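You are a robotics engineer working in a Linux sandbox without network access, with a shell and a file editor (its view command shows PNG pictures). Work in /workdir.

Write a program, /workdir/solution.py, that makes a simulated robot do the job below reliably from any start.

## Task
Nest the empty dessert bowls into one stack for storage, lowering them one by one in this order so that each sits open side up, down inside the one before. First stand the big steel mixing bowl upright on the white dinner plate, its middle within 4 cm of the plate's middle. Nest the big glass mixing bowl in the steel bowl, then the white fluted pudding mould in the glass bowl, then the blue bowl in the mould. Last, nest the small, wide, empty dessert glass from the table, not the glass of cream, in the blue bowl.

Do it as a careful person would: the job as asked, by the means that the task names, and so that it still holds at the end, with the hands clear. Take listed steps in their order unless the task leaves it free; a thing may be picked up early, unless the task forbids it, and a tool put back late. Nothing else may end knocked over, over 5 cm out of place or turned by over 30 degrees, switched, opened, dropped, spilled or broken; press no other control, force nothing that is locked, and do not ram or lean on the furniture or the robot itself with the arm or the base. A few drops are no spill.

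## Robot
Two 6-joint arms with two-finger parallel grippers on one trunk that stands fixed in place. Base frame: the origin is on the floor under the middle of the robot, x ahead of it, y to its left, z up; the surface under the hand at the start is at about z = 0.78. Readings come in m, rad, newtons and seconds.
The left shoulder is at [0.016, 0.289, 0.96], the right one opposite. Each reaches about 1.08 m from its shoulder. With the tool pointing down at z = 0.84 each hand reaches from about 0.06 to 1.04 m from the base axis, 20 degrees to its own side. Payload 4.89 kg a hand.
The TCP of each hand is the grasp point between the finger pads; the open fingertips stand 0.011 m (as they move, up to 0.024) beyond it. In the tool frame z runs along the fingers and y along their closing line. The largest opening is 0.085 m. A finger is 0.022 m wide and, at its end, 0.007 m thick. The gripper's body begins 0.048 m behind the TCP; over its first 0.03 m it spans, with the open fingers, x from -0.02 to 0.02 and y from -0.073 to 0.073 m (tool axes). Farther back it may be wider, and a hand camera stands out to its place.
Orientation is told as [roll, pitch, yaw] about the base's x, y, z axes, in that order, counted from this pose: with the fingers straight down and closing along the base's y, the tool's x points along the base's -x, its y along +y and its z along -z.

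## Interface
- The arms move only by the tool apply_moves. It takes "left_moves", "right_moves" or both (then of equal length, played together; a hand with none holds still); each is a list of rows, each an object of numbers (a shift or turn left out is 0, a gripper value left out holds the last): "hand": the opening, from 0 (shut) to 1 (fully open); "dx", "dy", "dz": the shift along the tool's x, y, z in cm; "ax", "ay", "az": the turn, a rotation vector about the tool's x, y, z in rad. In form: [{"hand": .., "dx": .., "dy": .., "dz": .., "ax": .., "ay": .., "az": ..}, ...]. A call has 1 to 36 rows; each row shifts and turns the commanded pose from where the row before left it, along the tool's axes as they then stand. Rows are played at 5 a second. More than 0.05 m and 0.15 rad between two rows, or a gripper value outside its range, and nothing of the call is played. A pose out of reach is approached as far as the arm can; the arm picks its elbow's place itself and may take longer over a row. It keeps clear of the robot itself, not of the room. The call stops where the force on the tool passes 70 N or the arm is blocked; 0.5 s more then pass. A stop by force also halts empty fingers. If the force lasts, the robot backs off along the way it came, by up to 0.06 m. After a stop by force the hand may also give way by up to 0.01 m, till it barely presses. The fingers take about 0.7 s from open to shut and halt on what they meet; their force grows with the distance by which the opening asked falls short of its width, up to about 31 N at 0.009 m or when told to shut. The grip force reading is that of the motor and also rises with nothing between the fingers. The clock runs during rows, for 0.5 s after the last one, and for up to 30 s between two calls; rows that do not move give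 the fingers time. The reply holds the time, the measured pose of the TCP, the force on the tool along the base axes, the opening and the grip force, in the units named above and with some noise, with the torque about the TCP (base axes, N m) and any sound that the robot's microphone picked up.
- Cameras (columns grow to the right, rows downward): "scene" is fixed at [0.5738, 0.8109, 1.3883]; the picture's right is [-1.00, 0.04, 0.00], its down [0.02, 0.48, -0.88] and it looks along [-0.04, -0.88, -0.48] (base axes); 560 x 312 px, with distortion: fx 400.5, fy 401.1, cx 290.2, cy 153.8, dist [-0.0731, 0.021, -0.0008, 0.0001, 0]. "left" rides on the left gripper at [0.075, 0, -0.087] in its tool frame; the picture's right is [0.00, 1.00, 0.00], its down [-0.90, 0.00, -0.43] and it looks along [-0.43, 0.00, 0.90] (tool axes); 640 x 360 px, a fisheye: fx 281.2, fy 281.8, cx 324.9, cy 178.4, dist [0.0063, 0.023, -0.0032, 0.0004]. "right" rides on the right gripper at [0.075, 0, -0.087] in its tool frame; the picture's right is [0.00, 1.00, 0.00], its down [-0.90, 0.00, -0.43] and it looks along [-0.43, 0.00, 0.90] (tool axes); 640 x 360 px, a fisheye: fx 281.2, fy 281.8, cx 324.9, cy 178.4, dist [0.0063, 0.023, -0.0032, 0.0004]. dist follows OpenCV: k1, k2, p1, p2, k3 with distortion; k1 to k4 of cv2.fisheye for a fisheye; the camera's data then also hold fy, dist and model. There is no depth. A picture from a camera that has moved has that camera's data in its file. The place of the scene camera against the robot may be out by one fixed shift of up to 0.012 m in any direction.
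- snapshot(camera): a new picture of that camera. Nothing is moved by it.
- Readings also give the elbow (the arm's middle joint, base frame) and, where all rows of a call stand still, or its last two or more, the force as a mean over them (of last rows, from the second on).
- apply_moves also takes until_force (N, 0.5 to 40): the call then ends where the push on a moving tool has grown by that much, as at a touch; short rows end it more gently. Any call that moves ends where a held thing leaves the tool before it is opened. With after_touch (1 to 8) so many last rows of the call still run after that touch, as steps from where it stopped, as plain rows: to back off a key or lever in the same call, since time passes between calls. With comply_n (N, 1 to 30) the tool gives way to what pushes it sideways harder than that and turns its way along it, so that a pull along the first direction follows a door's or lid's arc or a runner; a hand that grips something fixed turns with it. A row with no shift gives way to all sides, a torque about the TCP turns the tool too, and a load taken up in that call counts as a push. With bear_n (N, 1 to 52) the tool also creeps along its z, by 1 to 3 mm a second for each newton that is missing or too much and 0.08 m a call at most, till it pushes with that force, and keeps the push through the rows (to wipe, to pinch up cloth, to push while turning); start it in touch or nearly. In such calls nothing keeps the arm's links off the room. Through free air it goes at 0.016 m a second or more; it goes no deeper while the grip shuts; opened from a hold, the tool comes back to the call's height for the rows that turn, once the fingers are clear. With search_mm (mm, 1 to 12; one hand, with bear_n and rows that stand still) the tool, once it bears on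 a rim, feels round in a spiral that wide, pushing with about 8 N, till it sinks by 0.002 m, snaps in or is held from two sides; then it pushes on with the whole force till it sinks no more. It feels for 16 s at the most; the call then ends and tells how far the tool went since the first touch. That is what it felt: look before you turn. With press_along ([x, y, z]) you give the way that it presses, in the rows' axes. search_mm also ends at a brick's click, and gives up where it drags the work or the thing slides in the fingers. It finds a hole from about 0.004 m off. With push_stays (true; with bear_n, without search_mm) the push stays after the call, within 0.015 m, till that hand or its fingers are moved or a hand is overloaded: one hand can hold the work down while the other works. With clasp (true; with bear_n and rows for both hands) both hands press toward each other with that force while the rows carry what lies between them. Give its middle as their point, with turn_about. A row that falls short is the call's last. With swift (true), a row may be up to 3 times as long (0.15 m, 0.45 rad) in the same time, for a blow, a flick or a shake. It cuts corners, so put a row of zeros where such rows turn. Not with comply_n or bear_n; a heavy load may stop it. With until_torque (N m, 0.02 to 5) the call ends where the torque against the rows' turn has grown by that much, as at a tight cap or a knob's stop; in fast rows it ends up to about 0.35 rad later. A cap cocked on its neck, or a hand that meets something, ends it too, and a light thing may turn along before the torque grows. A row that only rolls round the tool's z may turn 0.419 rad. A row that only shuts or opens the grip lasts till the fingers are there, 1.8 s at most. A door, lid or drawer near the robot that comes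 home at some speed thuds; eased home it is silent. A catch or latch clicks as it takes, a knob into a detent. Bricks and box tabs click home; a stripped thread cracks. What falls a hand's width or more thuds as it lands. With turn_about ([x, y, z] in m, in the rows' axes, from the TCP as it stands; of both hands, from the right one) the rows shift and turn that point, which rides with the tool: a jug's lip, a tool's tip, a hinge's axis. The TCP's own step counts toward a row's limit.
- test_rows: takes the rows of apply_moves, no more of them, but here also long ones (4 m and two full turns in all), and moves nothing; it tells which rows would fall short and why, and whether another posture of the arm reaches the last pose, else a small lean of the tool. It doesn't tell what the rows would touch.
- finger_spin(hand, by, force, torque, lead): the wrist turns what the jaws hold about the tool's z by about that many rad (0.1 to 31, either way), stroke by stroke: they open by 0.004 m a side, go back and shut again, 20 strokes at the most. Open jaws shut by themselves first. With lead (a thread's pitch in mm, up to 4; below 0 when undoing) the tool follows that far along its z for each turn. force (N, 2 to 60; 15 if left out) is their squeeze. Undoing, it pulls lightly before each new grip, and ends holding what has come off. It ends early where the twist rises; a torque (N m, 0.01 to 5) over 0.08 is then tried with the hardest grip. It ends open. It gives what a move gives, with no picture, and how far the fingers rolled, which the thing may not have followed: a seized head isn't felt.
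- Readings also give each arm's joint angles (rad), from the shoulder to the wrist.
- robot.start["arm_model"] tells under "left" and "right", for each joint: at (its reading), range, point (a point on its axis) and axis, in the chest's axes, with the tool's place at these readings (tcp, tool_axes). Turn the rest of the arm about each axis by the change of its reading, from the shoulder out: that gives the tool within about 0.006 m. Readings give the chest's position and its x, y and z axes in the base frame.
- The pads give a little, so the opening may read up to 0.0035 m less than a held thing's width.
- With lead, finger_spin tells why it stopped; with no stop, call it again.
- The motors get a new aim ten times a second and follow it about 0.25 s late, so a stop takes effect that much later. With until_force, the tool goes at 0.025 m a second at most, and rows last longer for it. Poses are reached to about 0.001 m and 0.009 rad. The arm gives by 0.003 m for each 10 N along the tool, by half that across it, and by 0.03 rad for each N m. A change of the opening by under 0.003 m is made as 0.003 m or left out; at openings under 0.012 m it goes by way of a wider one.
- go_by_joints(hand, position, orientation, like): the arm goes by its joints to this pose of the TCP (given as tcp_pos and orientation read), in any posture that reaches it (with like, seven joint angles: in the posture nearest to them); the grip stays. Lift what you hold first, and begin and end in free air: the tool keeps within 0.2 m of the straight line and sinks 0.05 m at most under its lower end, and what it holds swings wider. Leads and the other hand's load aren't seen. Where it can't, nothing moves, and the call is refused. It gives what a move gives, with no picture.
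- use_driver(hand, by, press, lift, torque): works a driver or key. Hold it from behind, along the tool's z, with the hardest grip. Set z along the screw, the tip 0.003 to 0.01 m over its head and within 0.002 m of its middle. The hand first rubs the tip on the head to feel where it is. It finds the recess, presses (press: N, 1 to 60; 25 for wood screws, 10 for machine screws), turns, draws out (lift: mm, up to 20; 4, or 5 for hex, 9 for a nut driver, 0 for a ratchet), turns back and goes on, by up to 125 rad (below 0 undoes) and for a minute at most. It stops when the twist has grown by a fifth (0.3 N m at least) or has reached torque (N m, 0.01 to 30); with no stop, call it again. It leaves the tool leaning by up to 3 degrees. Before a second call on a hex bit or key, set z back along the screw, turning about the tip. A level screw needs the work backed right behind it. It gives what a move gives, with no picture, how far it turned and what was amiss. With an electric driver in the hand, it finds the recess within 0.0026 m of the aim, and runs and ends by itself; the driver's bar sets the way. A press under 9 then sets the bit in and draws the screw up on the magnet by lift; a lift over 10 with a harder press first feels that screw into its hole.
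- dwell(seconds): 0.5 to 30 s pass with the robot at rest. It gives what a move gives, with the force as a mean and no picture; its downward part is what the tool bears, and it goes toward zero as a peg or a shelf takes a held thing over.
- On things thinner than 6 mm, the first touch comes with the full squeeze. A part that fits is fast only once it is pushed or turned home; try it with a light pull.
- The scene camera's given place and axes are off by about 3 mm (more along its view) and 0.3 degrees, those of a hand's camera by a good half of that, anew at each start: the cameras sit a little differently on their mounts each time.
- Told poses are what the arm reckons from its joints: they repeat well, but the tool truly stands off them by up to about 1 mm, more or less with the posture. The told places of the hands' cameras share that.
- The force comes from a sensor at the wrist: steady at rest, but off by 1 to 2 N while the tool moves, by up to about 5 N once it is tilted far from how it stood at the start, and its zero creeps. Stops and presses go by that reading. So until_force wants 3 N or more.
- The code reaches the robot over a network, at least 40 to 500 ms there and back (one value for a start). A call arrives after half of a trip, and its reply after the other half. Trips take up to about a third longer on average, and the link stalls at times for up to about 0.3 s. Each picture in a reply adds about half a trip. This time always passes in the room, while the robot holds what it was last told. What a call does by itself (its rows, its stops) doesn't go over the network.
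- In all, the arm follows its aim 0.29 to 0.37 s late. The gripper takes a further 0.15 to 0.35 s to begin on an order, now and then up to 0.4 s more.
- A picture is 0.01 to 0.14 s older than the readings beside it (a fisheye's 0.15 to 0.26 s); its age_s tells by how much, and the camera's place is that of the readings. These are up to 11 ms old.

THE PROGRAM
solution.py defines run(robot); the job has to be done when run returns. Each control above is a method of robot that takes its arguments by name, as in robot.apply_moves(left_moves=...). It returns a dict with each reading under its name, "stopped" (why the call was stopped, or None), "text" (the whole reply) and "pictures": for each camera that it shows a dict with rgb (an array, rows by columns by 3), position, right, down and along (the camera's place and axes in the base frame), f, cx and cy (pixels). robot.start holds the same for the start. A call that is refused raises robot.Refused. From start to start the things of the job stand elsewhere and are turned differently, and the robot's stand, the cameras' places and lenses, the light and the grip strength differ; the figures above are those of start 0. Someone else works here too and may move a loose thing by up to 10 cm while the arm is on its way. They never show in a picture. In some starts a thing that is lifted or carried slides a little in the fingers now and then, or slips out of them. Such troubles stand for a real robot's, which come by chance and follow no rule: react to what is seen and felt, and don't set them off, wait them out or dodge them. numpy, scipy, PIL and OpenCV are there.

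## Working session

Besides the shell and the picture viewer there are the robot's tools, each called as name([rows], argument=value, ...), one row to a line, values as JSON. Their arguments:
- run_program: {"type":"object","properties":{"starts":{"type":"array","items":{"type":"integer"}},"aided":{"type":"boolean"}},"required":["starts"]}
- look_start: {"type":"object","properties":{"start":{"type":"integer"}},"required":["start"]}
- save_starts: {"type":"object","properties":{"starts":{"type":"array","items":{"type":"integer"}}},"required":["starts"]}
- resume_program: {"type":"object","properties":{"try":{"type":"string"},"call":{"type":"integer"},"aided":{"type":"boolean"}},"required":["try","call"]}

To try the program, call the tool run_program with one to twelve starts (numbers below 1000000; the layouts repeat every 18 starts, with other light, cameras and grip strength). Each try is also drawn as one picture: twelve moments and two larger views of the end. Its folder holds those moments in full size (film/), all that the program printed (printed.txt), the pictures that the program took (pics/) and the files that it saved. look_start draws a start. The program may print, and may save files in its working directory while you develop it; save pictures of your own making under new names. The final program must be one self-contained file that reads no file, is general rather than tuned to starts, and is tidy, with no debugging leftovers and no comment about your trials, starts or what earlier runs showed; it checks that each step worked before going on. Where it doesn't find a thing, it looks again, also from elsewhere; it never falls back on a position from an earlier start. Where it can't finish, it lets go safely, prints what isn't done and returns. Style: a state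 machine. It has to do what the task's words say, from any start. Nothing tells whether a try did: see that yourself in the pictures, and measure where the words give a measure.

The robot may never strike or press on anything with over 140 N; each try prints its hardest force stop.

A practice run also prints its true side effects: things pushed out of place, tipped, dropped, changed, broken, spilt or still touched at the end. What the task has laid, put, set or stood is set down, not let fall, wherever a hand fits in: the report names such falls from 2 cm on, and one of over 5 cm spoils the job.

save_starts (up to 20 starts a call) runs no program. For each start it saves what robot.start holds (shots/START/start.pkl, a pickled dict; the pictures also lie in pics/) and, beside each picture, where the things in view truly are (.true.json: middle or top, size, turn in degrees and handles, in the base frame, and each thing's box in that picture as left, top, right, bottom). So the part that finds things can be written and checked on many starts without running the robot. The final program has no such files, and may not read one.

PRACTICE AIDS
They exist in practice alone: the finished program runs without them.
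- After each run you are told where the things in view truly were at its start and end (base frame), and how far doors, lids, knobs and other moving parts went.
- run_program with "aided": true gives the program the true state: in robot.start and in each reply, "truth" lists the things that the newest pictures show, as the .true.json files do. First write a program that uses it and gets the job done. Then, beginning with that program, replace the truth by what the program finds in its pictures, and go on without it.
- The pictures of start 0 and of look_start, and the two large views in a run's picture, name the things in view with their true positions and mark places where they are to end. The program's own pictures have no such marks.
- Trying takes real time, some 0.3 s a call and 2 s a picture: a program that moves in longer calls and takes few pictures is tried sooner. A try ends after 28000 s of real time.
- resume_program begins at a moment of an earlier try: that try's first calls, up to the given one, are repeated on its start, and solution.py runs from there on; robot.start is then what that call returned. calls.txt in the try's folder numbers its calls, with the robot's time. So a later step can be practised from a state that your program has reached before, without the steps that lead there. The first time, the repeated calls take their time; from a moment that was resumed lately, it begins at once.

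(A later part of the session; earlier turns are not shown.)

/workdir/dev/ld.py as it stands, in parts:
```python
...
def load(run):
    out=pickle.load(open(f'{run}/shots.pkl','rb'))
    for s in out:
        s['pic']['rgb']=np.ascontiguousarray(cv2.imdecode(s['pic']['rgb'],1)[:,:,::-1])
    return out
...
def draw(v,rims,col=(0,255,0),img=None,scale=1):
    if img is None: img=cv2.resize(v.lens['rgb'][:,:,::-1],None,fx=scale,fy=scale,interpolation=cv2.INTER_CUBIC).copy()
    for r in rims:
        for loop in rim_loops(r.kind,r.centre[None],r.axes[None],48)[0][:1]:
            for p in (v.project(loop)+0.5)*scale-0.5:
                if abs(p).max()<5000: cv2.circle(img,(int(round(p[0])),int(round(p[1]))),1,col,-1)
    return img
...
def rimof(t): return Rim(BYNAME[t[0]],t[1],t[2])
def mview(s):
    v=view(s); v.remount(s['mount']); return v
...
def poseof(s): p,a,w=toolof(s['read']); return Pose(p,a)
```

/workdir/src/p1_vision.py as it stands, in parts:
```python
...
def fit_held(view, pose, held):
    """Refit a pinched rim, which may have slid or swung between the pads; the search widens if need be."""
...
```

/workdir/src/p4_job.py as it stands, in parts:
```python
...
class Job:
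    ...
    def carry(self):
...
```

run_program(starts=[18,19,20,21,23,24,25,26,28,29,30,32], aided=true)

```text
start 18: the program ran to its end; ended at 353 s after 158 calls; force stops 0; side effects: none; picture: runs/016_start18/film.png
truly, at the start (base frame, m): steel mixing bowl middle [0.5, 0.19, 0.842], turned -90.0 degrees; dinner plate middle [0.52, -0.12, 0.792], turned -90.0 degrees; glass mixing bowl middle [0.865, -0.415, 0.83], turned -166.0 degrees; steel bowl top [0.5, 0.19, 0.784], turned -90.0 degrees; fluted pudding mould middle [0.614, -0.403, 0.82], turned 174.0 degrees; glass bowl top [0.865, -0.415, 0.786], turned -166.0 degrees; blue bowl middle [0.962, -0.165, 0.811], turned -27.0 degrees; mould top [0.614, -0.403, 0.785], turned 174.0 degrees; dessert glass middle [0.67, 0.02, 0.811], turned -90.0 degrees; blender speed dial middle [0.757, 0.059, 0.857], turned to 0.0 degrees (shut 0.0, open 135.0)
truly, at the end (base frame, m): steel mixing bowl middle [0.52, -0.122, 0.849], turned -72.0 degrees; dinner plate middle [0.52, -0.12, 0.792], turned -90.0 degrees; glass mixing bowl middle [0.52, -0.122, 0.851], turned -167.0 degrees; steel bowl top [0.52, -0.122, 0.79], turned -72.0 degrees; fluted pudding mould middle [0.521, -0.121, 0.85], turned -180.0 degrees; glass bowl top [0.519, -0.119, 0.806], turned -167.0 degrees; blue bowl middle [0.519, -0.122, 0.845], turned -34.0 degrees; mould top [0.521, -0.12, 0.814], turned -180.0 degrees; dessert glass middle [0.522, -0.125, 0.85], turned -90.0 degrees; blue bowl top [0.52, -0.121, 0.819], turned -34.0 degrees; drinking glass middle [0.758, -0.14, 0.826], turned -90.0 degrees
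truly, parts that move: blender speed dial turns from 0 (shut) to 135 (open) degrees: 0 at the start, 0 to 0 on the way, 0 at the end; pulse button slides from 0 (shut) to 3 (open) mm: -0 at the start, -0 to -0 on the way, -0 at the end; jug safety pin slides from 0 (shut) to 5 (open) mm: -0 at the start, -0 to -0 on the way, -0 at the end
Done: all five vessels are nested on the plate.

start 19: the program ran to its end; ended at 280 s after 152 calls; force stops 0; side effects: none; picture: runs/016_start19/film.png
truly, at the start (base frame, m): steel mixing bowl middle [0.55, 0.14, 0.842], turned -90.0 degrees; dinner plate middle [0.57, -0.17, 0.792], turned -90.0 degrees; glass mixing bowl middle [0.828, -0.471, 0.83], turned -160.0 degrees; steel bowl top [0.55, 0.14, 0.784], turned -90.0 degrees; fluted pudding mould middle [0.503, -0.504, 0.82], turned -167.0 degrees; glass bowl top [0.828, -0.471, 0.786], turned -160.0 degrees; blue bowl middle [1.016, -0.235, 0.811], turned 172.0 degrees; mould top [0.503, -0.504, 0.785], turned -167.0 degrees; dessert glass middle [0.72, -0.03, 0.811], turned -90.0 degrees; blue bowl top [1.016, -0.235, 0.784], turned 172.0 degrees
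truly, at the end (base frame, m): steel mixing bowl middle [0.563, -0.166, 0.849], turned -91.0 degrees; dinner plate middle [0.57, -0.17, 0.792], turned -90.0 degrees; glass mixing bowl middle [0.562, -0.166, 0.851], turned -164.0 degrees; steel bowl top [0.563, -0.166, 0.79], turned -91.0 degrees; fluted pudding mould middle [0.562, -0.165, 0.85], turned -156.0 degrees; glass bowl top [0.56, -0.164, 0.806], turned -164.0 degrees; blue bowl middle [0.561, -0.171, 0.848], turned -170.0 degrees; mould top [0.561, -0.161, 0.815], turned -156.0 degrees; dessert glass middle [0.562, -0.167, 0.852], turned -93.0 degrees; blue bowl top [0.561, -0.171, 0.821], turned -170.0 degrees; drinking glass middle [0.808, -0.19, 0.826], turned -90.0 degrees
truly, parts that move: blender speed dial turns from 0 (shut) to 135 (open) degrees: 0 at the start, 0 to 0 on the way, 0 at the end; pulse button slides from 0 (shut) to 3 (open) mm: -0 at the start, -0 to -0 on the way, -0 at the end; jug safety pin slides from 0 (shut) to 5 (open) mm: -0 at the start, -0 to -0 on the way, -0 at the end
Done: all five vessels are nested on the plate.

start 20: the program ran to its end; ended at 307 s after 152 calls; force stops 0; side effects: none; picture: runs/016_start20/film.png
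truly, at the start (base frame, m): steel mixing bowl middle [0.493, 0.167, 0.842], turned 92.0 degrees; dinner plate middle [0.47, -0.17, 0.792], turned -90.0 degrees; glass mixing bowl middle [0.717, -0.477, 0.83], turned -15.0 degrees; steel bowl top [0.493, 0.167, 0.784], turned 92.0 degrees; fluted pudding mould middle [0.429, -0.47, 0.82], turned -36.0 degrees; glass bowl top [0.717, -0.477, 0.786], turned -15.0 degrees; blue bowl middle [0.858, -0.223, 0.811], turned -90.0 degrees; mould top [0.429, -0.47, 0.785], turned -36.0 degrees; dessert glass middle [0.62, -0.03, 0.811], turned -90.0 degrees; blue bowl top [0.858, -0.223, 0.784], turned -90.0 degrees; blender speed dial middle [0.707, 0.009, 0.857], turned to 0.0 degrees (shut 0.0, open 135.0); pulse button middle [0.713, 0.004, 0.818], slid to -0.0 (shut 0.0, open 0.003); teaspoon middle [0.692, 0.224, 0.834], turned -75.0 degrees; small black cup middle [0.698, 0.195, 0.808], turned -90.0 degrees; blender base middle [0.795, 0.009, 0.857], turned -90.0 degrees; drinking glass middle [0.708, -0.191, 0.826], turned -90.0 degrees
truly, at the end (base frame, m): steel mixing bowl middle [0.466, -0.169, 0.849], turned 125.0 degrees; dinner plate middle [0.47, -0.17, 0.792], turned -90.0 degrees; glass mixing bowl middle [0.466, -0.168, 0.851], turned -10.0 degrees; steel bowl top [0.466, -0.169, 0.79], turned 125.0 degrees; fluted pudding mould middle [0.467, -0.168, 0.85], turned -12.0 degrees; glass bowl top [0.465, -0.166, 0.806], turned -10.0 degrees; blue bowl middle [0.468, -0.169, 0.845], turned -16.0 degrees; mould top [0.468, -0.166, 0.814], turned -12.0 degrees; dessert glass middle [0.468, -0.171, 0.85], turned -98.0 degrees; blue bowl top [0.469, -0.168, 0.819], turned -16.0 degrees; drinking glass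 middle [0.708, -0.191, 0.826], turned -90.0 degrees
truly, parts that move: blender speed dial turns from 0 (shut) to 135 (open) degrees: 0 at the start, 0 to 0 on the way, 0 at the end; pulse button slides from 0 (shut) to 3 (open) mm: -0 at the start, -0 to -0 on the way, -0 at the end; jug safety pin slides from 0 (shut) to 5 (open) mm: -0 at the start, -0 to -0 on the way, -0 at the end
Done: all five vessels are nested on the plate.

start 21: the program ran to its end; ended at 312 s after 158 calls; force stops 0; side effects: none; picture: runs/016_start21/film.png
truly, at the start (base frame, m): steel mixing bowl middle [0.576, 0.25, 0.842], turned 110.0 degrees; dinner plate middle [0.57, -0.12, 0.792], turned -90.0 degrees; glass mixing bowl middle [0.828, -0.42, 0.83], turned 88.0 degrees; steel bowl top [0.576, 0.25, 0.784], turned 110.0 degrees; fluted pudding mould middle [0.592, -0.44, 0.82], turned -98.0 degrees; glass bowl top [0.828, -0.42, 0.786], turned 88.0 degrees; blue bowl middle [0.996, -0.163, 0.811], turned -1.0 degrees; mould top [0.592, -0.44, 0.785], turned -98.0 degrees; dessert glass middle [0.72, 0.02, 0.811], turned -90.0 degrees
truly, at the end (base frame, m): steel mixing bowl middle [0.573, -0.121, 0.849], turned 110.0 degrees; dinner plate middle [0.57, -0.12, 0.792], turned -90.0 degrees; glass mixing bowl middle [0.573, -0.12, 0.851], turned 85.0 degrees; steel bowl top [0.573, -0.121, 0.79], turned 110.0 degrees; fluted pudding mould middle [0.572, -0.119, 0.85], turned -125.0 degrees; glass bowl top [0.571, -0.118, 0.806], turned 85.0 degrees; blue bowl middle [0.572, -0.121, 0.845], turned 7.0 degrees; mould top [0.569, -0.117, 0.815], turned -125.0 degrees; dessert glass middle [0.576, -0.122, 0.85], turned -86.0 degrees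; blue bowl top [0.57, -0.119, 0.819], turned 7.0 degrees; drinking glass middle [0.808, -0.14, 0.826], turned -90.0 degrees
truly, parts that move: blender speed dial turns from 0 (shut) to 135 (open) degrees: 0 at the start, 0 to 0 on the way, 0 at the end; pulse button slides from 0 (shut) to 3 (open) mm: -0 at the start, -0 to -0 on the way, -0 at the end; jug safety pin slides from 0 (shut) to 5 (open) mm: -0 at the start, -0 to -0 on the way, -0 at the end
Done: all five vessels are nested on the plate.

start 23: the program ran to its end; ended at 313 s after 172 calls; force stops 0; side effects: none; picture: runs/016_start23/film.png
truly, at the start (base frame, m): steel mixing bowl middle [0.52, 0.221, 0.842], turned 90.0 degrees; dinner plate middle [0.57, -0.12, 0.792], turned -90.0 degrees; glass mixing bowl middle [0.865, -0.407, 0.83], turned -100.0 degrees; steel bowl top [0.52, 0.221, 0.784], turned 90.0 degrees; fluted pudding mould middle [0.511, -0.42, 0.82], turned -47.0 degrees; glass bowl top [0.865, -0.407, 0.786], turned -100.0 degrees; blue bowl middle [0.992, -0.151, 0.811], turned -57.0 degrees; mould top [0.511, -0.42, 0.785], turned -47.0 degrees; dessert glass middle [0.72, 0.02, 0.811], turned -90.0 degrees
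truly, at the end (base frame, m): steel mixing bowl middle [0.571, -0.12, 0.849], turned 89.0 degrees; dinner plate middle [0.57, -0.12, 0.792], turned -90.0 degrees; glass mixing bowl middle [0.571, -0.119, 0.851], turned -116.0 degrees; steel bowl top [0.571, -0.12, 0.79], turned 89.0 degrees; fluted pudding mould middle [0.572, -0.119, 0.85], turned -43.0 degrees; glass bowl top [0.569, -0.117, 0.806], turned -116.0 degrees; blue bowl middle [0.571, -0.12, 0.845], turned -61.0 degrees; mould top [0.573, -0.117, 0.814], turned -43.0 degrees; dessert glass middle [0.571, -0.121, 0.85], turned -101.0 degrees; blue bowl top [0.572, -0.119, 0.819], turned -61.0 degrees; drinking glass middle [0.808, -0.14, 0.826], turned -90.0 degrees
truly, parts that move: blender speed dial turns from 0 (shut) to 135 (open) degrees: 0 at the start, 0 to 0 on the way, 0 at the end; pulse button slides from 0 (shut) to 3 (open) mm: -0 at the start, -0 to -0 on the way, -0 at the end; jug safety pin slides from 0 (shut) to 5 (open) mm: -0 at the start, -0 to -0 on the way, -0 at the end
Done: all five vessels are nested on the plate.

start 24: the program ran to its end; ended at 298 s after 152 calls; force stops 0; side effects: none; picture: runs/016_start24/film.png
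truly, at the start (base frame, m): steel mixing bowl middle [0.55, 0.14, 0.842], turned -90.0 degrees; dinner plate middle [0.57, -0.17, 0.792], turned -90.0 degrees; glass mixing bowl middle [0.922, -0.41, 0.83], turned -86.0 degrees; steel bowl top [0.55, 0.14, 0.784], turned -90.0 degrees; fluted pudding mould middle [0.502, -0.465, 0.82], turned 18.0 degrees; glass bowl top [0.922, -0.41, 0.786], turned -86.0 degrees; blue bowl middle [1.089, -0.182, 0.811], turned -77.0 degrees; mould top [0.502, -0.465, 0.785], turned 18.0 degrees; dessert glass middle [0.72, -0.03, 0.811], turned -90.0 degrees; blender speed dial middle [0.807, 0.009, 0.857], turned to 0.0 degrees (shut 0.0, open 135.0)
truly, at the end (base frame, m): steel mixing bowl middle [0.562, -0.169, 0.849], turned -90.0 degrees; dinner plate middle [0.57, -0.17, 0.792], turned -90.0 degrees; glass mixing bowl middle [0.562, -0.168, 0.851], turned -96.0 degrees; steel bowl top [0.562, -0.169, 0.79], turned -90.0 degrees; fluted pudding mould middle [0.563, -0.168, 0.85], turned 35.0 degrees; glass bowl top [0.562, -0.166, 0.806], turned -96.0 degrees; blue bowl middle [0.557, -0.175, 0.849], turned -60.0 degrees; mould top [0.565, -0.166, 0.814], turned 35.0 degrees; dessert glass middle [0.563, -0.171, 0.853], turned -90.0 degrees; blue bowl top [0.556, -0.176, 0.822], turned -60.0 degrees; drinking glass middle [0.808, -0.191, 0.826], turned -90.0 degrees
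truly, parts that move: blender speed dial turns from 0 (shut) to 135 (open) degrees: 0 at the start, 0 to 0 on the way, 0 at the end; pulse button slides from 0 (shut) to 3 (open) mm: -0 at the start, -0 to -0 on the way, -0 at the end; jug safety pin slides from 0 (shut) to 5 (open) mm: -0 at the start, -0 to -0 on the way, -0 at the end
Done: all five vessels are nested on the plate.

start 25: the program ran to its end; ended at 341 s after 169 calls; force stops 0; side effects: none; picture: runs/016_start25/film.png
truly, at the start (base frame, m): steel mixing bowl middle [0.44, 0.243, 0.842], turned 90.0 degrees; dinner plate middle [0.52, -0.17, 0.792], turned -90.0 degrees; glass mixing bowl middle [0.798, -0.379, 0.83], turned -90.0 degrees; steel bowl top [0.44, 0.243, 0.784], turned 90.0 degrees; fluted pudding mould middle [0.459, -0.527, 0.82], turned -173.0 degrees; glass bowl top [0.798, -0.379, 0.786], turned -90.0 degrees; blue bowl middle [0.886, -0.18, 0.811], turned 94.0 degrees; mould top [0.459, -0.527, 0.785], turned -173.0 degrees; dessert glass middle [0.67, -0.03, 0.811], turned -90.0 degrees; blue bowl top [0.886, -0.18, 0.784], turned 94.0 degrees; blender speed dial middle [0.757, 0.009, 0.857], turned to 0.0 degrees (shut 0.0, open 135.0)
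truly, at the end (base frame, m): steel mixing bowl middle [0.521, -0.171, 0.849], turned 108.0 degrees; dinner plate middle [0.52, -0.17, 0.792], turned -90.0 degrees; glass mixing bowl middle [0.521, -0.172, 0.851], turned -82.0 degrees; steel bowl top [0.521, -0.171, 0.79], turned 108.0 degrees; fluted pudding mould middle [0.521, -0.171, 0.85], turned -178.0 degrees; glass bowl top [0.52, -0.175, 0.806], turned -82.0 degrees; blue bowl middle [0.522, -0.172, 0.845], turned 122.0 degrees; mould top [0.52, -0.171, 0.814], turned -178.0 degrees; dessert glass middle [0.522, -0.174, 0.85], turned -88.0 degrees; blue bowl top [0.521, -0.172, 0.819], turned 122.0 degrees; drinking glass middle [0.758, -0.191, 0.826], turned -90.0 degrees
truly, parts that move: blender speed dial turns from 0 (shut) to 135 (open) degrees: 0 at the start, 0 to 0 on the way, 0 at the end; pulse button slides from 0 (shut) to 3 (open) mm: -0 at the start, -0 to -0 on the way, -0 at the end; jug safety pin slides from 0 (shut) to 5 (open) mm: -0 at the start, -0 to -0 on the way, -0 at the end
Done: all five vessels are nested on the plate.

start 26: the program ran to its end; ended at 319 s after 172 calls; force stops 0; side effects: none; picture: runs/016_start26/film.png
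truly, at the start (base frame, m): steel mixing bowl middle [0.5, 0.19, 0.842], turned -90.0 degrees; dinner plate middle [0.52, -0.12, 0.792], turned -90.0 degrees; glass mixing bowl middle [0.887, -0.389, 0.83], turned -157.0 degrees; steel bowl top [0.5, 0.19, 0.784], turned -90.0 degrees; fluted pudding mould middle [0.464, -0.411, 0.82], turned -124.0 degrees; glass bowl top [0.887, -0.389, 0.786], turned -157.0 degrees; blue bowl middle [0.994, -0.102, 0.811], turned 176.0 degrees; mould top [0.464, -0.411, 0.785], turned -124.0 degrees; dessert glass middle [0.67, 0.02, 0.811], turned -90.0 degrees; blender speed dial middle [0.757, 0.059, 0.857], turned to 0.0 degrees (shut 0.0, open 135.0); pulse button middle [0.763, 0.054, 0.818], slid to -0.0 (shut 0.0, open 0.003)
truly, at the end (base frame, m): steel mixing bowl middle [0.521, -0.12, 0.849], turned -70.0 degrees; dinner plate middle [0.52, -0.12, 0.792], turned -90.0 degrees; glass mixing bowl middle [0.52, -0.12, 0.851], turned -157.0 degrees; steel bowl top [0.521, -0.12, 0.79], turned -70.0 degrees; fluted pudding mould middle [0.521, -0.12, 0.85], turned -103.0 degrees; glass bowl top [0.518, -0.118, 0.806], turned -157.0 degrees; blue bowl middle [0.521, -0.122, 0.845], turned -153.0 degrees; mould top [0.521, -0.118, 0.814], turned -103.0 degrees; dessert glass middle [0.519, -0.12, 0.85], turned -98.0 degrees; blue bowl top [0.521, -0.12, 0.819], turned -153.0 degrees; drinking glass middle [0.758, -0.14, 0.826], turned -90.0 degrees
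truly, parts that move: blender speed dial turns from 0 (shut) to 135 (open) degrees: 0 at the start, 0 to 0 on the way, 0 at the end; pulse button slides from 0 (shut) to 3 (open) mm: -0 at the start, -0 to -0 on the way, -0 at the end; jug safety pin slides from 0 (shut) to 5 (open) mm: -0 at the start, -0 to -0 on the way, -0 at the end
Done: all five vessels are nested on the plate.

start 28: the program ran to its end; ended at 277 s after 152 calls; force stops 0; side effects: none; picture: runs/016_start28/film.png
truly, at the start (base frame, m): steel mixing bowl middle [0.461, 0.217, 0.842], turned 87.0 degrees; dinner plate middle [0.47, -0.12, 0.792], turned -90.0 degrees; glass mixing bowl middle [0.781, -0.392, 0.83], turned 1.0 degrees; steel bowl top [0.461, 0.217, 0.784], turned 87.0 degrees; fluted pudding mould middle [0.473, -0.398, 0.82], turned 154.0 degrees; glass bowl top [0.781, -0.392, 0.786], turned 1.0 degrees; blue bowl middle [0.858, -0.173, 0.811], turned -90.0 degrees; mould top [0.473, -0.398, 0.785], turned 154.0 degrees; dessert glass middle [0.62, 0.02, 0.811], turned -90.0 degrees; blue bowl top [0.858, -0.173, 0.784], turned -90.0 degrees; blender speed dial middle [0.707, 0.059, 0.857], turned to 0.0 degrees (shut 0.0, open 135.0); pulse button middle [0.713, 0.054, 0.818], slid to -0.0 (shut 0.0, open 0.003); blender base middle [0.795, 0.059, 0.857], turned -90.0 degrees; drinking glass middle [0.708, -0.14, 0.826], turned -90.0 degrees; teaspoon middle [0.692, 0.274, 0.834], turned -75.0 degrees
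truly, at the end (base frame, m): steel mixing bowl middle [0.468, -0.119, 0.849], turned 117.0 degrees; dinner plate middle [0.47, -0.12, 0.792], turned -90.0 degrees; glass mixing bowl middle [0.467, -0.119, 0.851], turned 1.0 degrees; steel bowl top [0.468, -0.119, 0.79], turned 117.0 degrees; fluted pudding mould middle [0.468, -0.119, 0.85], turned 170.0 degrees; glass bowl top [0.465, -0.118, 0.806], turned 1.0 degrees; blue bowl middle [0.468, -0.12, 0.845], turned -60.0 degrees; mould top [0.469, -0.118, 0.814], turned 170.0 degrees; dessert glass middle [0.468, -0.12, 0.85], turned -95.0 degrees; blue bowl top [0.468, -0.12, 0.819], turned -60.0 degrees; drinking glass middle [0.708, -0.14, 0.826], turned -90.0 degrees
truly, parts that move: blender speed dial turns from 0 (shut) to 135 (open) degrees: 0 at the start, 0 to 0 on the way, 0 at the end; pulse button slides from 0 (shut) to 3 (open) mm: -0 at the start, -0 to -0 on the way, -0 at the end; jug safety pin slides from 0 (shut) to 5 (open) mm: -0 at the start, -0 to -0 on the way, -0 at the end
Done: all five vessels are nested on the plate.

start 29: the program ran to its end; ended at 306 s after 152 calls; force stops 0; side effects: none; picture: runs/016_start29/film.png
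truly, at the start (base frame, m): steel mixing bowl middle [0.5, 0.19, 0.842], turned -90.0 degrees; dinner plate middle [0.52, -0.12, 0.792], turned -90.0 degrees; glass mixing bowl middle [0.852, -0.355, 0.83], turned -3.0 degrees; steel bowl top [0.5, 0.19, 0.784], turned -90.0 degrees; fluted pudding mould middle [0.432, -0.415, 0.82], turned 107.0 degrees; glass bowl top [0.852, -0.355, 0.786], turned -3.0 degrees; blue bowl middle [1.025, -0.125, 0.811], turned 113.0 degrees; mould top [0.432, -0.415, 0.785], turned 107.0 degrees; dessert glass middle [0.67, 0.02, 0.811], turned -90.0 degrees
truly, at the end (base frame, m): steel mixing bowl middle [0.52, -0.12, 0.849], turned -71.0 degrees; dinner plate middle [0.52, -0.12, 0.792], turned -90.0 degrees; glass mixing bowl middle [0.52, -0.119, 0.851], turned -6.0 degrees; steel bowl top [0.52, -0.12, 0.79], turned -71.0 degrees; fluted pudding mould middle [0.521, -0.12, 0.85], turned 123.0 degrees; glass bowl top [0.519, -0.117, 0.806], turned -6.0 degrees; blue bowl middle [0.513, -0.125, 0.849], turned 105.0 degrees; mould top [0.522, -0.118, 0.814], turned 123.0 degrees; dessert glass middle [0.522, -0.123, 0.853], turned -96.0 degrees; blue bowl top [0.512, -0.126, 0.822], turned 105.0 degrees; drinking glass middle [0.758, -0.141, 0.826], turned -90.0 degrees
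truly, parts that move: blender speed dial turns from 0 (shut) to 135 (open) degrees: 0 at the start, 0 to 0 on the way, 0 at the end; pulse button slides from 0 (shut) to 3 (open) mm: -0 at the start, -0 to -0 on the way, -0 at the end; jug safety pin slides from 0 (shut) to 5 (open) mm: -0 at the start, -0 to -0 on the way, -0 at the end
Done: all five vessels are nested on the plate.

start 30: the program ran to its end; ended at 341 s after 179 calls; force stops 0; side effects: none; picture: runs/016_start30/film.png
truly, at the start (base frame, m): steel mixing bowl middle [0.555, 0.167, 0.842], turned 175.0 degrees; dinner plate middle [0.52, -0.17, 0.792], turned -90.0 degrees; glass mixing bowl middle [0.841, -0.486, 0.83], turned -124.0 degrees; steel bowl top [0.555, 0.167, 0.784], turned 175.0 degrees; fluted pudding mould middle [0.513, -0.499, 0.82], turned 24.0 degrees; glass bowl top [0.841, -0.486, 0.786], turned -124.0 degrees; blue bowl middle [0.908, -0.223, 0.811], turned -90.0 degrees; mould top [0.513, -0.499, 0.785], turned 24.0 degrees; dessert glass middle [0.67, -0.03, 0.811], turned -90.0 degrees; blender speed dial middle [0.757, 0.009, 0.857], turned to 0.0 degrees (shut 0.0, open 135.0)
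truly, at the end (base frame, m): steel mixing bowl middle [0.518, -0.168, 0.849], turned -164.0 degrees; dinner plate middle [0.52, -0.17, 0.792], turned -90.0 degrees; glass mixing bowl middle [0.517, -0.167, 0.851], turned -127.0 degrees; steel bowl top [0.518, -0.168, 0.79], turned -164.0 degrees; fluted pudding mould middle [0.518, -0.167, 0.85], turned 36.0 degrees; glass bowl top [0.515, -0.165, 0.806], turned -127.0 degrees; blue bowl middle [0.518, -0.166, 0.845], turned -70.0 degrees; mould top [0.519, -0.165, 0.814], turned 36.0 degrees; dessert glass middle [0.517, -0.168, 0.85], turned -97.0 degrees; blue bowl top [0.519, -0.165, 0.819], turned -70.0 degrees; drinking glass middle [0.758, -0.191, 0.826], turned -90.0 degrees
truly, parts that move: blender speed dial turns from 0 (shut) to 135 (open) degrees: 0 at the start, 0 to 0 on the way, 0 at the end; pulse button slides from 0 (shut) to 3 (open) mm: -0 at the start, -0 to -0 on the way, -0 at the end; jug safety pin slides from 0 (shut) to 5 (open) mm: -0 at the start, -0 to -0 on the way, -0 at the end
Done: all five vessels are nested on the plate.

start 32: the program ran to its end; ended at 320 s after 158 calls; force stops 0; side effects: none; picture: runs/016_start32/film.png
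truly, at the start (base frame, m): steel mixing bowl middle [0.5, 0.19, 0.842], turned -90.0 degrees; dinner plate middle [0.52, -0.12, 0.792], turned -90.0 degrees; glass mixing bowl middle [0.798, -0.329, 0.83], turned -90.0 degrees; steel bowl top [0.5, 0.19, 0.784], turned -90.0 degrees; fluted pudding mould middle [0.48, -0.406, 0.82], turned 21.0 degrees; glass bowl top [0.798, -0.329, 0.786], turned -90.0 degrees; blue bowl middle [0.908, -0.173, 0.811], turned -90.0 degrees; mould top [0.48, -0.406, 0.785], turned 21.0 degrees; dessert glass middle [0.67, 0.02, 0.811], turned -90.0 degrees; blender speed dial middle [0.757, 0.059, 0.857], turned to 0.0 degrees (shut 0.0, open 135.0)
truly, at the end (base frame, m): steel mixing bowl middle [0.512, -0.119, 0.849], turned -72.0 degrees; dinner plate middle [0.52, -0.12, 0.792], turned -90.0 degrees; glass mixing bowl middle [0.512, -0.117, 0.851], turned -116.0 degrees; steel bowl top [0.512, -0.119, 0.79], turned -72.0 degrees; fluted pudding mould middle [0.512, -0.118, 0.85], turned -30.0 degrees; glass bowl top [0.511, -0.115, 0.806], turned -116.0 degrees; blue bowl middle [0.511, -0.119, 0.845], turned -79.0 degrees; mould top [0.512, -0.118, 0.814], turned -30.0 degrees; dessert glass middle [0.515, -0.122, 0.85], turned -91.0 degrees; blue bowl top [0.511, -0.119, 0.819], turned -79.0 degrees; drinking glass middle [0.758, -0.14, 0.826], turned -90.0 degrees
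truly, parts that move: blender speed dial turns from 0 (shut) to 135 (open) degrees: 0 at the start, 0 to 0 on the way, 0 at the end; pulse button slides from 0 (shut) to 3 (open) mm: -0 at the start, -0 to -0 on the way, -0 at the end; jug safety pin slides from 0 (shut) to 5 (open) mm: -0 at the start, -0 to -0 on the way, -0 at the end
Done: all five vessels are nested on the plate.
```

```bash
cd /workdir && python dev/dig.py runs/016_* | sed 's/F<#2[0-9] desse[^>]*>/F/; s/ e\[[-0-9, ]*\])/)/g' | grep -v "^steel: F b[0-9]* Li w[0-9.]* C([^)]*) Lo T[0-9]* I([^)]*)([^)]*)$" | cut -c1-300
```

```text
## runs/016_start18 Done: all five vessels are nested on the plate.
glass: F b140 Li w6.5 C(b140 z1080) Lo T930 I(t13/10)(t8/10) LEVEL I(t6/3)(t1/3)
flute: F b40 Li w11.8 C(b45 z1047) Lo T909 I(t10/3)(t3/3)
blue : F b230<#31 blue  e[73, -12, 0] t0.0/0 s0.14><#31 blue  sup0.14 seen0.80> F b230 Li w4.9 C(b225 z1019) Lo T906 I(t2/3)(t3/3)
desse: F b100 Li w4.9 C(b101 z1010) Lo T891 I(t4/3)(t4/3)
  end: steel(0,-2,849 t0) glass(0,-2,851 t3) flute(1,-1,850 t3) blue (-1,-2,845 t3) desse(2,-5,850 t3)
## runs/016_start19 Done: all five vessels are nested on the plate.
glass: F b140 Li aside w5.2 C(b138 z1085) Lo T927 I(t15/15)(t6/15) LEVEL I(t4/3)(t4/3)
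flute: F b58 Li aside w11.6 C(b66 z1047) Lo T907 F@92[1.0, 5.5, 0.6] I(t7/5)(t6/5)
blue : F b230 Li w4.8 C(b250 z1018) Lo T906 I(t3/3)(t2/3)
desse: F b100 Li w4.4 C(b99 z1022) Lo T895 I(t2/1)(t3/1)
  end: steel(-7,4,849 t0) glass(-8,4,851 t3) flute(-8,5,850 t6) blue (-9,-1,848 t1) desse(-8,3,852 t1)
## runs/016_start20 Done: all five vessels are nested on the plate.
glass: F b140 Li aside w4.3 C(b142 z1080) Lo T929 F@57[-1.7, 0.8, 6.7] I(t12/13)(t10/13) LEVEL I(t4/3)(t5/3)
flute: F b10 Li w11.5 C(b31 z1050) Lo T907 F@92[5.7, 3.5, 0.4] I(t9/4)(t4/4)
blue : F b230 Li w4.7 C(b303 z1020) Lo T904 I(t2/4)(t4/4)
desse: F b100 Li w4.7 C(b94 z1009) Lo T894 I(t3/4)(t3/4)
  end: steel(-4,1,849 t0) glass(-4,2,851 t3) flute(-3,2,850 t4) blue (-2,1,845 t4) desse(-2,-1,850 t4)
## runs/016_start21 Done: all five vessels are nested on the plate.
glass: F b140 Li aside w7.2 C(b134 z1082) Lo T929 I(t13/13)(t11/13) LEVEL I(t4/3)(t4/3)
flute: F b127<#23 flute e[-74, -28, 0] t0.0/0 s0.06><#23 flute sup0.06 seen0.71> F<#24 desse e[-12, -1, 0] t0.0/0 s0.19> b171 Li w11.6 C(b146 z1051) Lo T908 F@98[-5.8, 4.3, 0.1] I(t6/6)(t5/6)
blue : F b230 Li w4.0 C(b235 z1021) Lo T906 I(t7/6)(t6/6)
desse: F b110 Li w4.8 C(b112 z1021) Lo T889 I(t1/6)(t1/6)
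  end: steel(3,-1,849 t0) glass(3,0,851 t3) flute(2,1,850 t6) blue (2,-1,845 t6) desse(6,-2,850 t6)
## runs/016_start23 Done: all five vessels are nested on the plate.
glass: F b140 Li w5.2 C(b129 z1085) Lo T929 F@57[-1.4, 0.5, 6.3] I(t13/11)(t9/11) LEVEL I(t5/2)(t3/2)
flute: F b43 Li w11.6 C(b47 z1049) Lo T909 F@92[4.4, 5.2, 0.7] I(t8/3)(t3/3)
blue : F b230 Li w4.0 C(b227 z1018) Lo T907 I(t3/3)(t3/3)
desse: F b110 Li w5.2 C(b105 z1011)[False sw3.4 z10.6] PUT_BACK T852 F b110 Li w5.2 C(b105 z1013) Lo T892 I(t4/3)(t3/3)
  end: steel(1,0,849 t0) glass(1,1,851 t3) flute(2,1,850 t3) blue (1,0,845 t3) desse(1,-1,850 t3)
## runs/016_start24 Done: all five vessels are nested on the plate.
glass: F b140 Li w4.8 C(b132 z1077) Lo T929 I(t12/11)(t8/11) LEVEL F@65[-1.4, 2.4, 5.1] I(t3/3)(t3/3)
flute: F b18 Li w11.5 C(b32 z1051) Lo T910 I(t10/5)(t4/5)
blue : F b200+6.0 Li aside w4.8[True sw6.6 z5.9] C(b215 z1029)[True sw6.8 z6.7] Lo T906 I(t4/3)(t3/3)
desse: F b100 Li w4.5 C(b102 z1010) Lo T898 I(t1/2)(t1/2)
  end: steel(-8,1,849 t0) glass(-8,2,851 t3) flute(-7,2,850 t5) blue (-13,-5,849 t2) desse(-7,-1,853 t2)
## runs/016_start25 Done: all five vessels are nested on the plate.
steel: F b250<#5 steel sup0.73 seen0.59> Li w16.0 C(b270 z940) Lo T893 I(t0/0)(t1/0)
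glass: F b200 Li w6.1 C(b210 z1083) Lo T929 F@57[-1.5, -0.5, 5.7] I(t12/11)(t9/11) LEVEL I(t3/3)(t4/3)
flute: F b52<#23 flute sup0.71 seen0.75> Li aside w11.8 C(b50 z1050) Lo T914 I(t8/1)(t2/1)
blue : F b240 Li w4.2[False sw2.9 z12.8] PUT_BACK T856 F b240 Li w4.2 C(b272 z1018) Lo T904 I(t5/1)(t1/1)
desse: F b100 Li w4.9 C(b102 z1015) Lo T888 I(t2/1)(t1/1)
  end: steel(1,-1,849 t0) glass(1,-2,851 t3) flute(1,-1,850 t1) blue (2,-2,845 t1) desse(2,-4,850 t1)
## runs/016_start26 Done: all five vessels are nested on the plate.
glass: F b140 Li w4.0 C(b142 z1091) Lo T940 I(t13/10)(t8/10) LEVEL I(t4/3)(t1/3)
flute: F b11 Li w11.6 C(b33 z1049) Lo T908 I(t6/2)(t2/2)
blue : F b230 Li w4.4 C(b257 z1019) Lo T905 I(t3/2)(t2/2)
desse: F b100 Li w4.4 C(b106 z1025)[False sw1.5 z9.9] PUT_BACK T851 F b100 Li w4.0 C(b96 z1022) Lo T894 I(t4/2)(t3/2)
  end: steel(1,0,849 t0) glass(0,0,851 t4) flute(1,0,850 t2) blue (1,-2,845 t2) desse(-1,0,850 t2)
## runs/016_start28 Done: all five vessels are nested on the plate.
glass: F b140 Li w5.7 C(b142 z1083) Lo T929 F@57[-0.4, 0.6, 6.7] I(t16/16)(t13/16) LEVEL I(t5/3)(t3/3)
flute: F b20 Li w11.6 C(b33 z1052)<#26 flute e[-5, -4, -4] t13.7/14 s0.88> Lo<#27 flute e[-5, -5, -4] t14.0/15 s0.88> T911 I(t7/1)(t1/1)
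blue : F b230 Li w4.9 C(b259 z1017) Lo T901 I(t4/1)(t2/1)
desse: F b100 Li w4.9 C(b97 z1017) Lo T892 I(t3/1)(t3/1)
  end: steel(-2,1,849 t0) glass(-3,1,851 t3) flute(-2,1,850 t1) blue (-2,0,845 t1) desse(-2,0,850 t1)
## runs/016_start29 Done: all five vessels are nested on the plate.
glass: F b140 Li w6.3 C(b138 z1079) Lo T930 F@57[-1.0, 0.9, 5.3] I(t15/15)(t13/15) LEVEL I(t5/3)(t6/3)
flute: F b17 Li w11.5 C(b32 z1050) Lo T907 I(t9/4)(t4/4)
blue : F b220 Li w3.8 C(b213 z1009) Lo T906 I(t4/4)(t4/4)
desse: F b100 Li w4.6 C(b95 z1012) Lo T894 I(t2/3)(t0/3)
  end: steel(0,0,849 t0) glass(0,1,851 t3) flute(1,0,850 t4) blue (-7,-5,849 t3) desse(2,-3,853 t3)
## runs/016_start30 Done: all five vessels are nested on the plate.
glass: F b140 Li aside w6.0 C(b140 z1086) Lo T932 I(t14/14)(t9/14) LEVEL I(t6/3)(t3/3)
flute: F b69 Li aside w11.6 C(b71 z1048)<#25 flute e[6, 6, 50] t30.0/14 s0.90>[False sw17.5 z-71.7] PUT_BACK T866<#26 flute e[1, 21, 50] t14.2/10 s0.82> T863 F<#27 desse e[-3, 8, 0] t0.0/0 s0.32> b74<#28 flute e[-43, -25, 0] t0.0/0 s0.08><#28 flute sup0.08 seen0.76> F<#29 desse e[-3, 8, 0] t0.0/0 s0
blue : F b230 Li w4.8 C(b261 z1022) Lo T907 I(t2/3)(t3/3)
desse: F b100 Li w4.8 C(b97 z1009) Lo T892 I(t4/3)(t1/3)
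  end: steel(-2,2,849 t0) glass(-3,3,851 t3) flute(-2,3,850 t3) blue (-2,4,845 t3) desse(-3,2,850 t3)
## runs/016_start32 Done: all five vessels are nested on the plate.
glass: F b200<#13 glass e[60, -4, 0] t0.0/0 s0.37><#13 glass sup0.37 seen0.67> F b180 Li w6.4 C(b152 z1085) Lo T932 I(t14/11)(t8/11) LEVEL I(t6/3)(t3/3)
flute: F b22 Li w11.5 C(b331 z1047) Lo T917 F@98[5.9, -2.8, 0.0] I(t6/0)(t0/0)
blue : F b230 Li w4.8 C(b240 z1022) Lo T906 I(t5/0)(t1/0)
desse: F b100 Li w4.8 C(b100 z1019) Lo T891 I(t1/0)(t1/0)
  end: steel(-8,1,849 t0) glass(-8,3,851 t3) flute(-8,2,850 t0) blue (-9,1,845 t0) desse(-5,-2,850 t0)
```

```bash
cd /workdir && awk '/== PINCH fluted/{p=1} /== FIND blue/{p=0} p' runs/016_start30/log.txt | head -34 | cut -c1-140; cat > dev/t5.py <<'EOF'
exec(open('/workdir/dev/ld.py').read())
S=load(sys.argv[1]); ims=[]
for i in map(int,sys.argv[2:]):
    s=S[i]; v=mview(s); p=poseof(s); h=rimof(s['held'])
    r=fit_held(v,p,h)
    im=draw(v,[p.carry(h)]); draw(v,[r],(0,0,255),im); ims.append(im)
cv2.imwrite('pics/t5.png',np.hstack(ims))
EOF
python dev/t5.py runs/016_start30 24 25
```

```text
== PINCH fluted 
  77 t157.3 [546 -414 894] [-13 1 -21] F[0.4 0.0 0.5] w36.4 g0 
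  78 t160.5 [542 -423 850] [-13 1 -21] F[0.5 0.2 0.7] w36.4 g0 
  79 t162.5 [542 -423 849] [-13 0 -21] F[-1.4 3.0 0.7] w11.6 g31 
== LIFT fluted 
    plan_aside [0.0125     0.02165064 0.        ] 0.1s
  80 t167.0 [553 -406 905] [1 1 -21] F[0.1 0.0 -8.3] w11.6 g32 
    fit_ #24 fluted  [525 -483 896] tilt 13.8 sup 0.95 seen 0.56 | err [1.0 -0.9 0.4] true tilt 14
    firm True swing 0.1 at [0.2 5.4 -12.6]
== CARRY fluted 
    plan_carry (np.float64(71.0), '[553 -405 1048]', '[541 -101 1048]') 0.3s
  83 t170.6 [554 -405 1047] [1 1 -21] F[0.1 -0.1 -9.0] w11.6 g30 
    fit_ #25 fluted  [534 -487 1077] tilt 30.0 sup 0.90 seen 0.27 | err [6.3 6.4 50.4] true tilt 14
    firm False swing 17.5 at [-12.6 -2.0 -71.7]
== PUT_BACK fluted 
  85 t174.4 [550 -414 871] [-13 -10 -21] F[0.3 0.7 -7.4] w11.6 g31 
  86 t176.0 [550 -413 866] [-13 -10 -21] F[0.3 1.0 -7.9] w11.6 g30 row 4 (right hand): TOUCH by as much as was asked; the commanded pose now
    fit_ #26 fluted  [525 -482 919] tilt 14.2 sup 0.82 seen 0.19 | err [0.7 21.0 50.0] true tilt 10
  88 t178.1 [550 -413 863] [-14 -10 -21] F[0.0 0.4 -8.0] w11.6 g31 row 4 (right hand): TOUCH by as much as was asked; the commanded pose now
  89 t179.7 [550 -414 864] [-14 -10 -21] F[0.4 0.2 0.6] w17.5 g0 
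  90 t181.5 [548 -419 864] [-14 -10 -21] F[0.0 0.4 1.0] w30.0 g0 
  91 t184.1 [544 -406 910] [-14 -10 -21] F[0.0 0.3 0.2] w30.0 g0 
== FIND fluted 
  92 t186.4 [536 -370 1030] [-14 -10 -21] F[0.1 0.6 0.1] w30.0 g0 
  93 t188.8 [512 -472 1073] [0 0 -7] F[0.2 0.3 -0.4] w85.2 g0 
    find #27 fluted  [527 -494 860] tilt 0.0 sup 0.97 seen 1.00 | err [0.3 -0.4 0.0] true tilt 0
    fit_ #27 dessert [667 -22 843] tilt 0.0 sup 0.32 seen 1.00 | err [-2.6 8.3 0.5] true tilt 0
    find_upright None 0.1s
== APPROACH fluted 
    plan_grip (np.float64(1.295521557450987), 1, 0.0) 0.1s
  96 t192.7 [554 -405 904] [-13 0 -16] F[0.3 -0.1 1.0] w36.0 g0 
    fit_ #28 fluted  [528 -494 860] tilt 0.0 sup 0.08 seen 0.76 | err [-42.9 -25.2 0.0] true tilt 0
== FIND fluted 
  98 t195.2 [560 -376 1030] [-13 0 -16] F[0.6 0.0 0.7] w36.4 g0 
```

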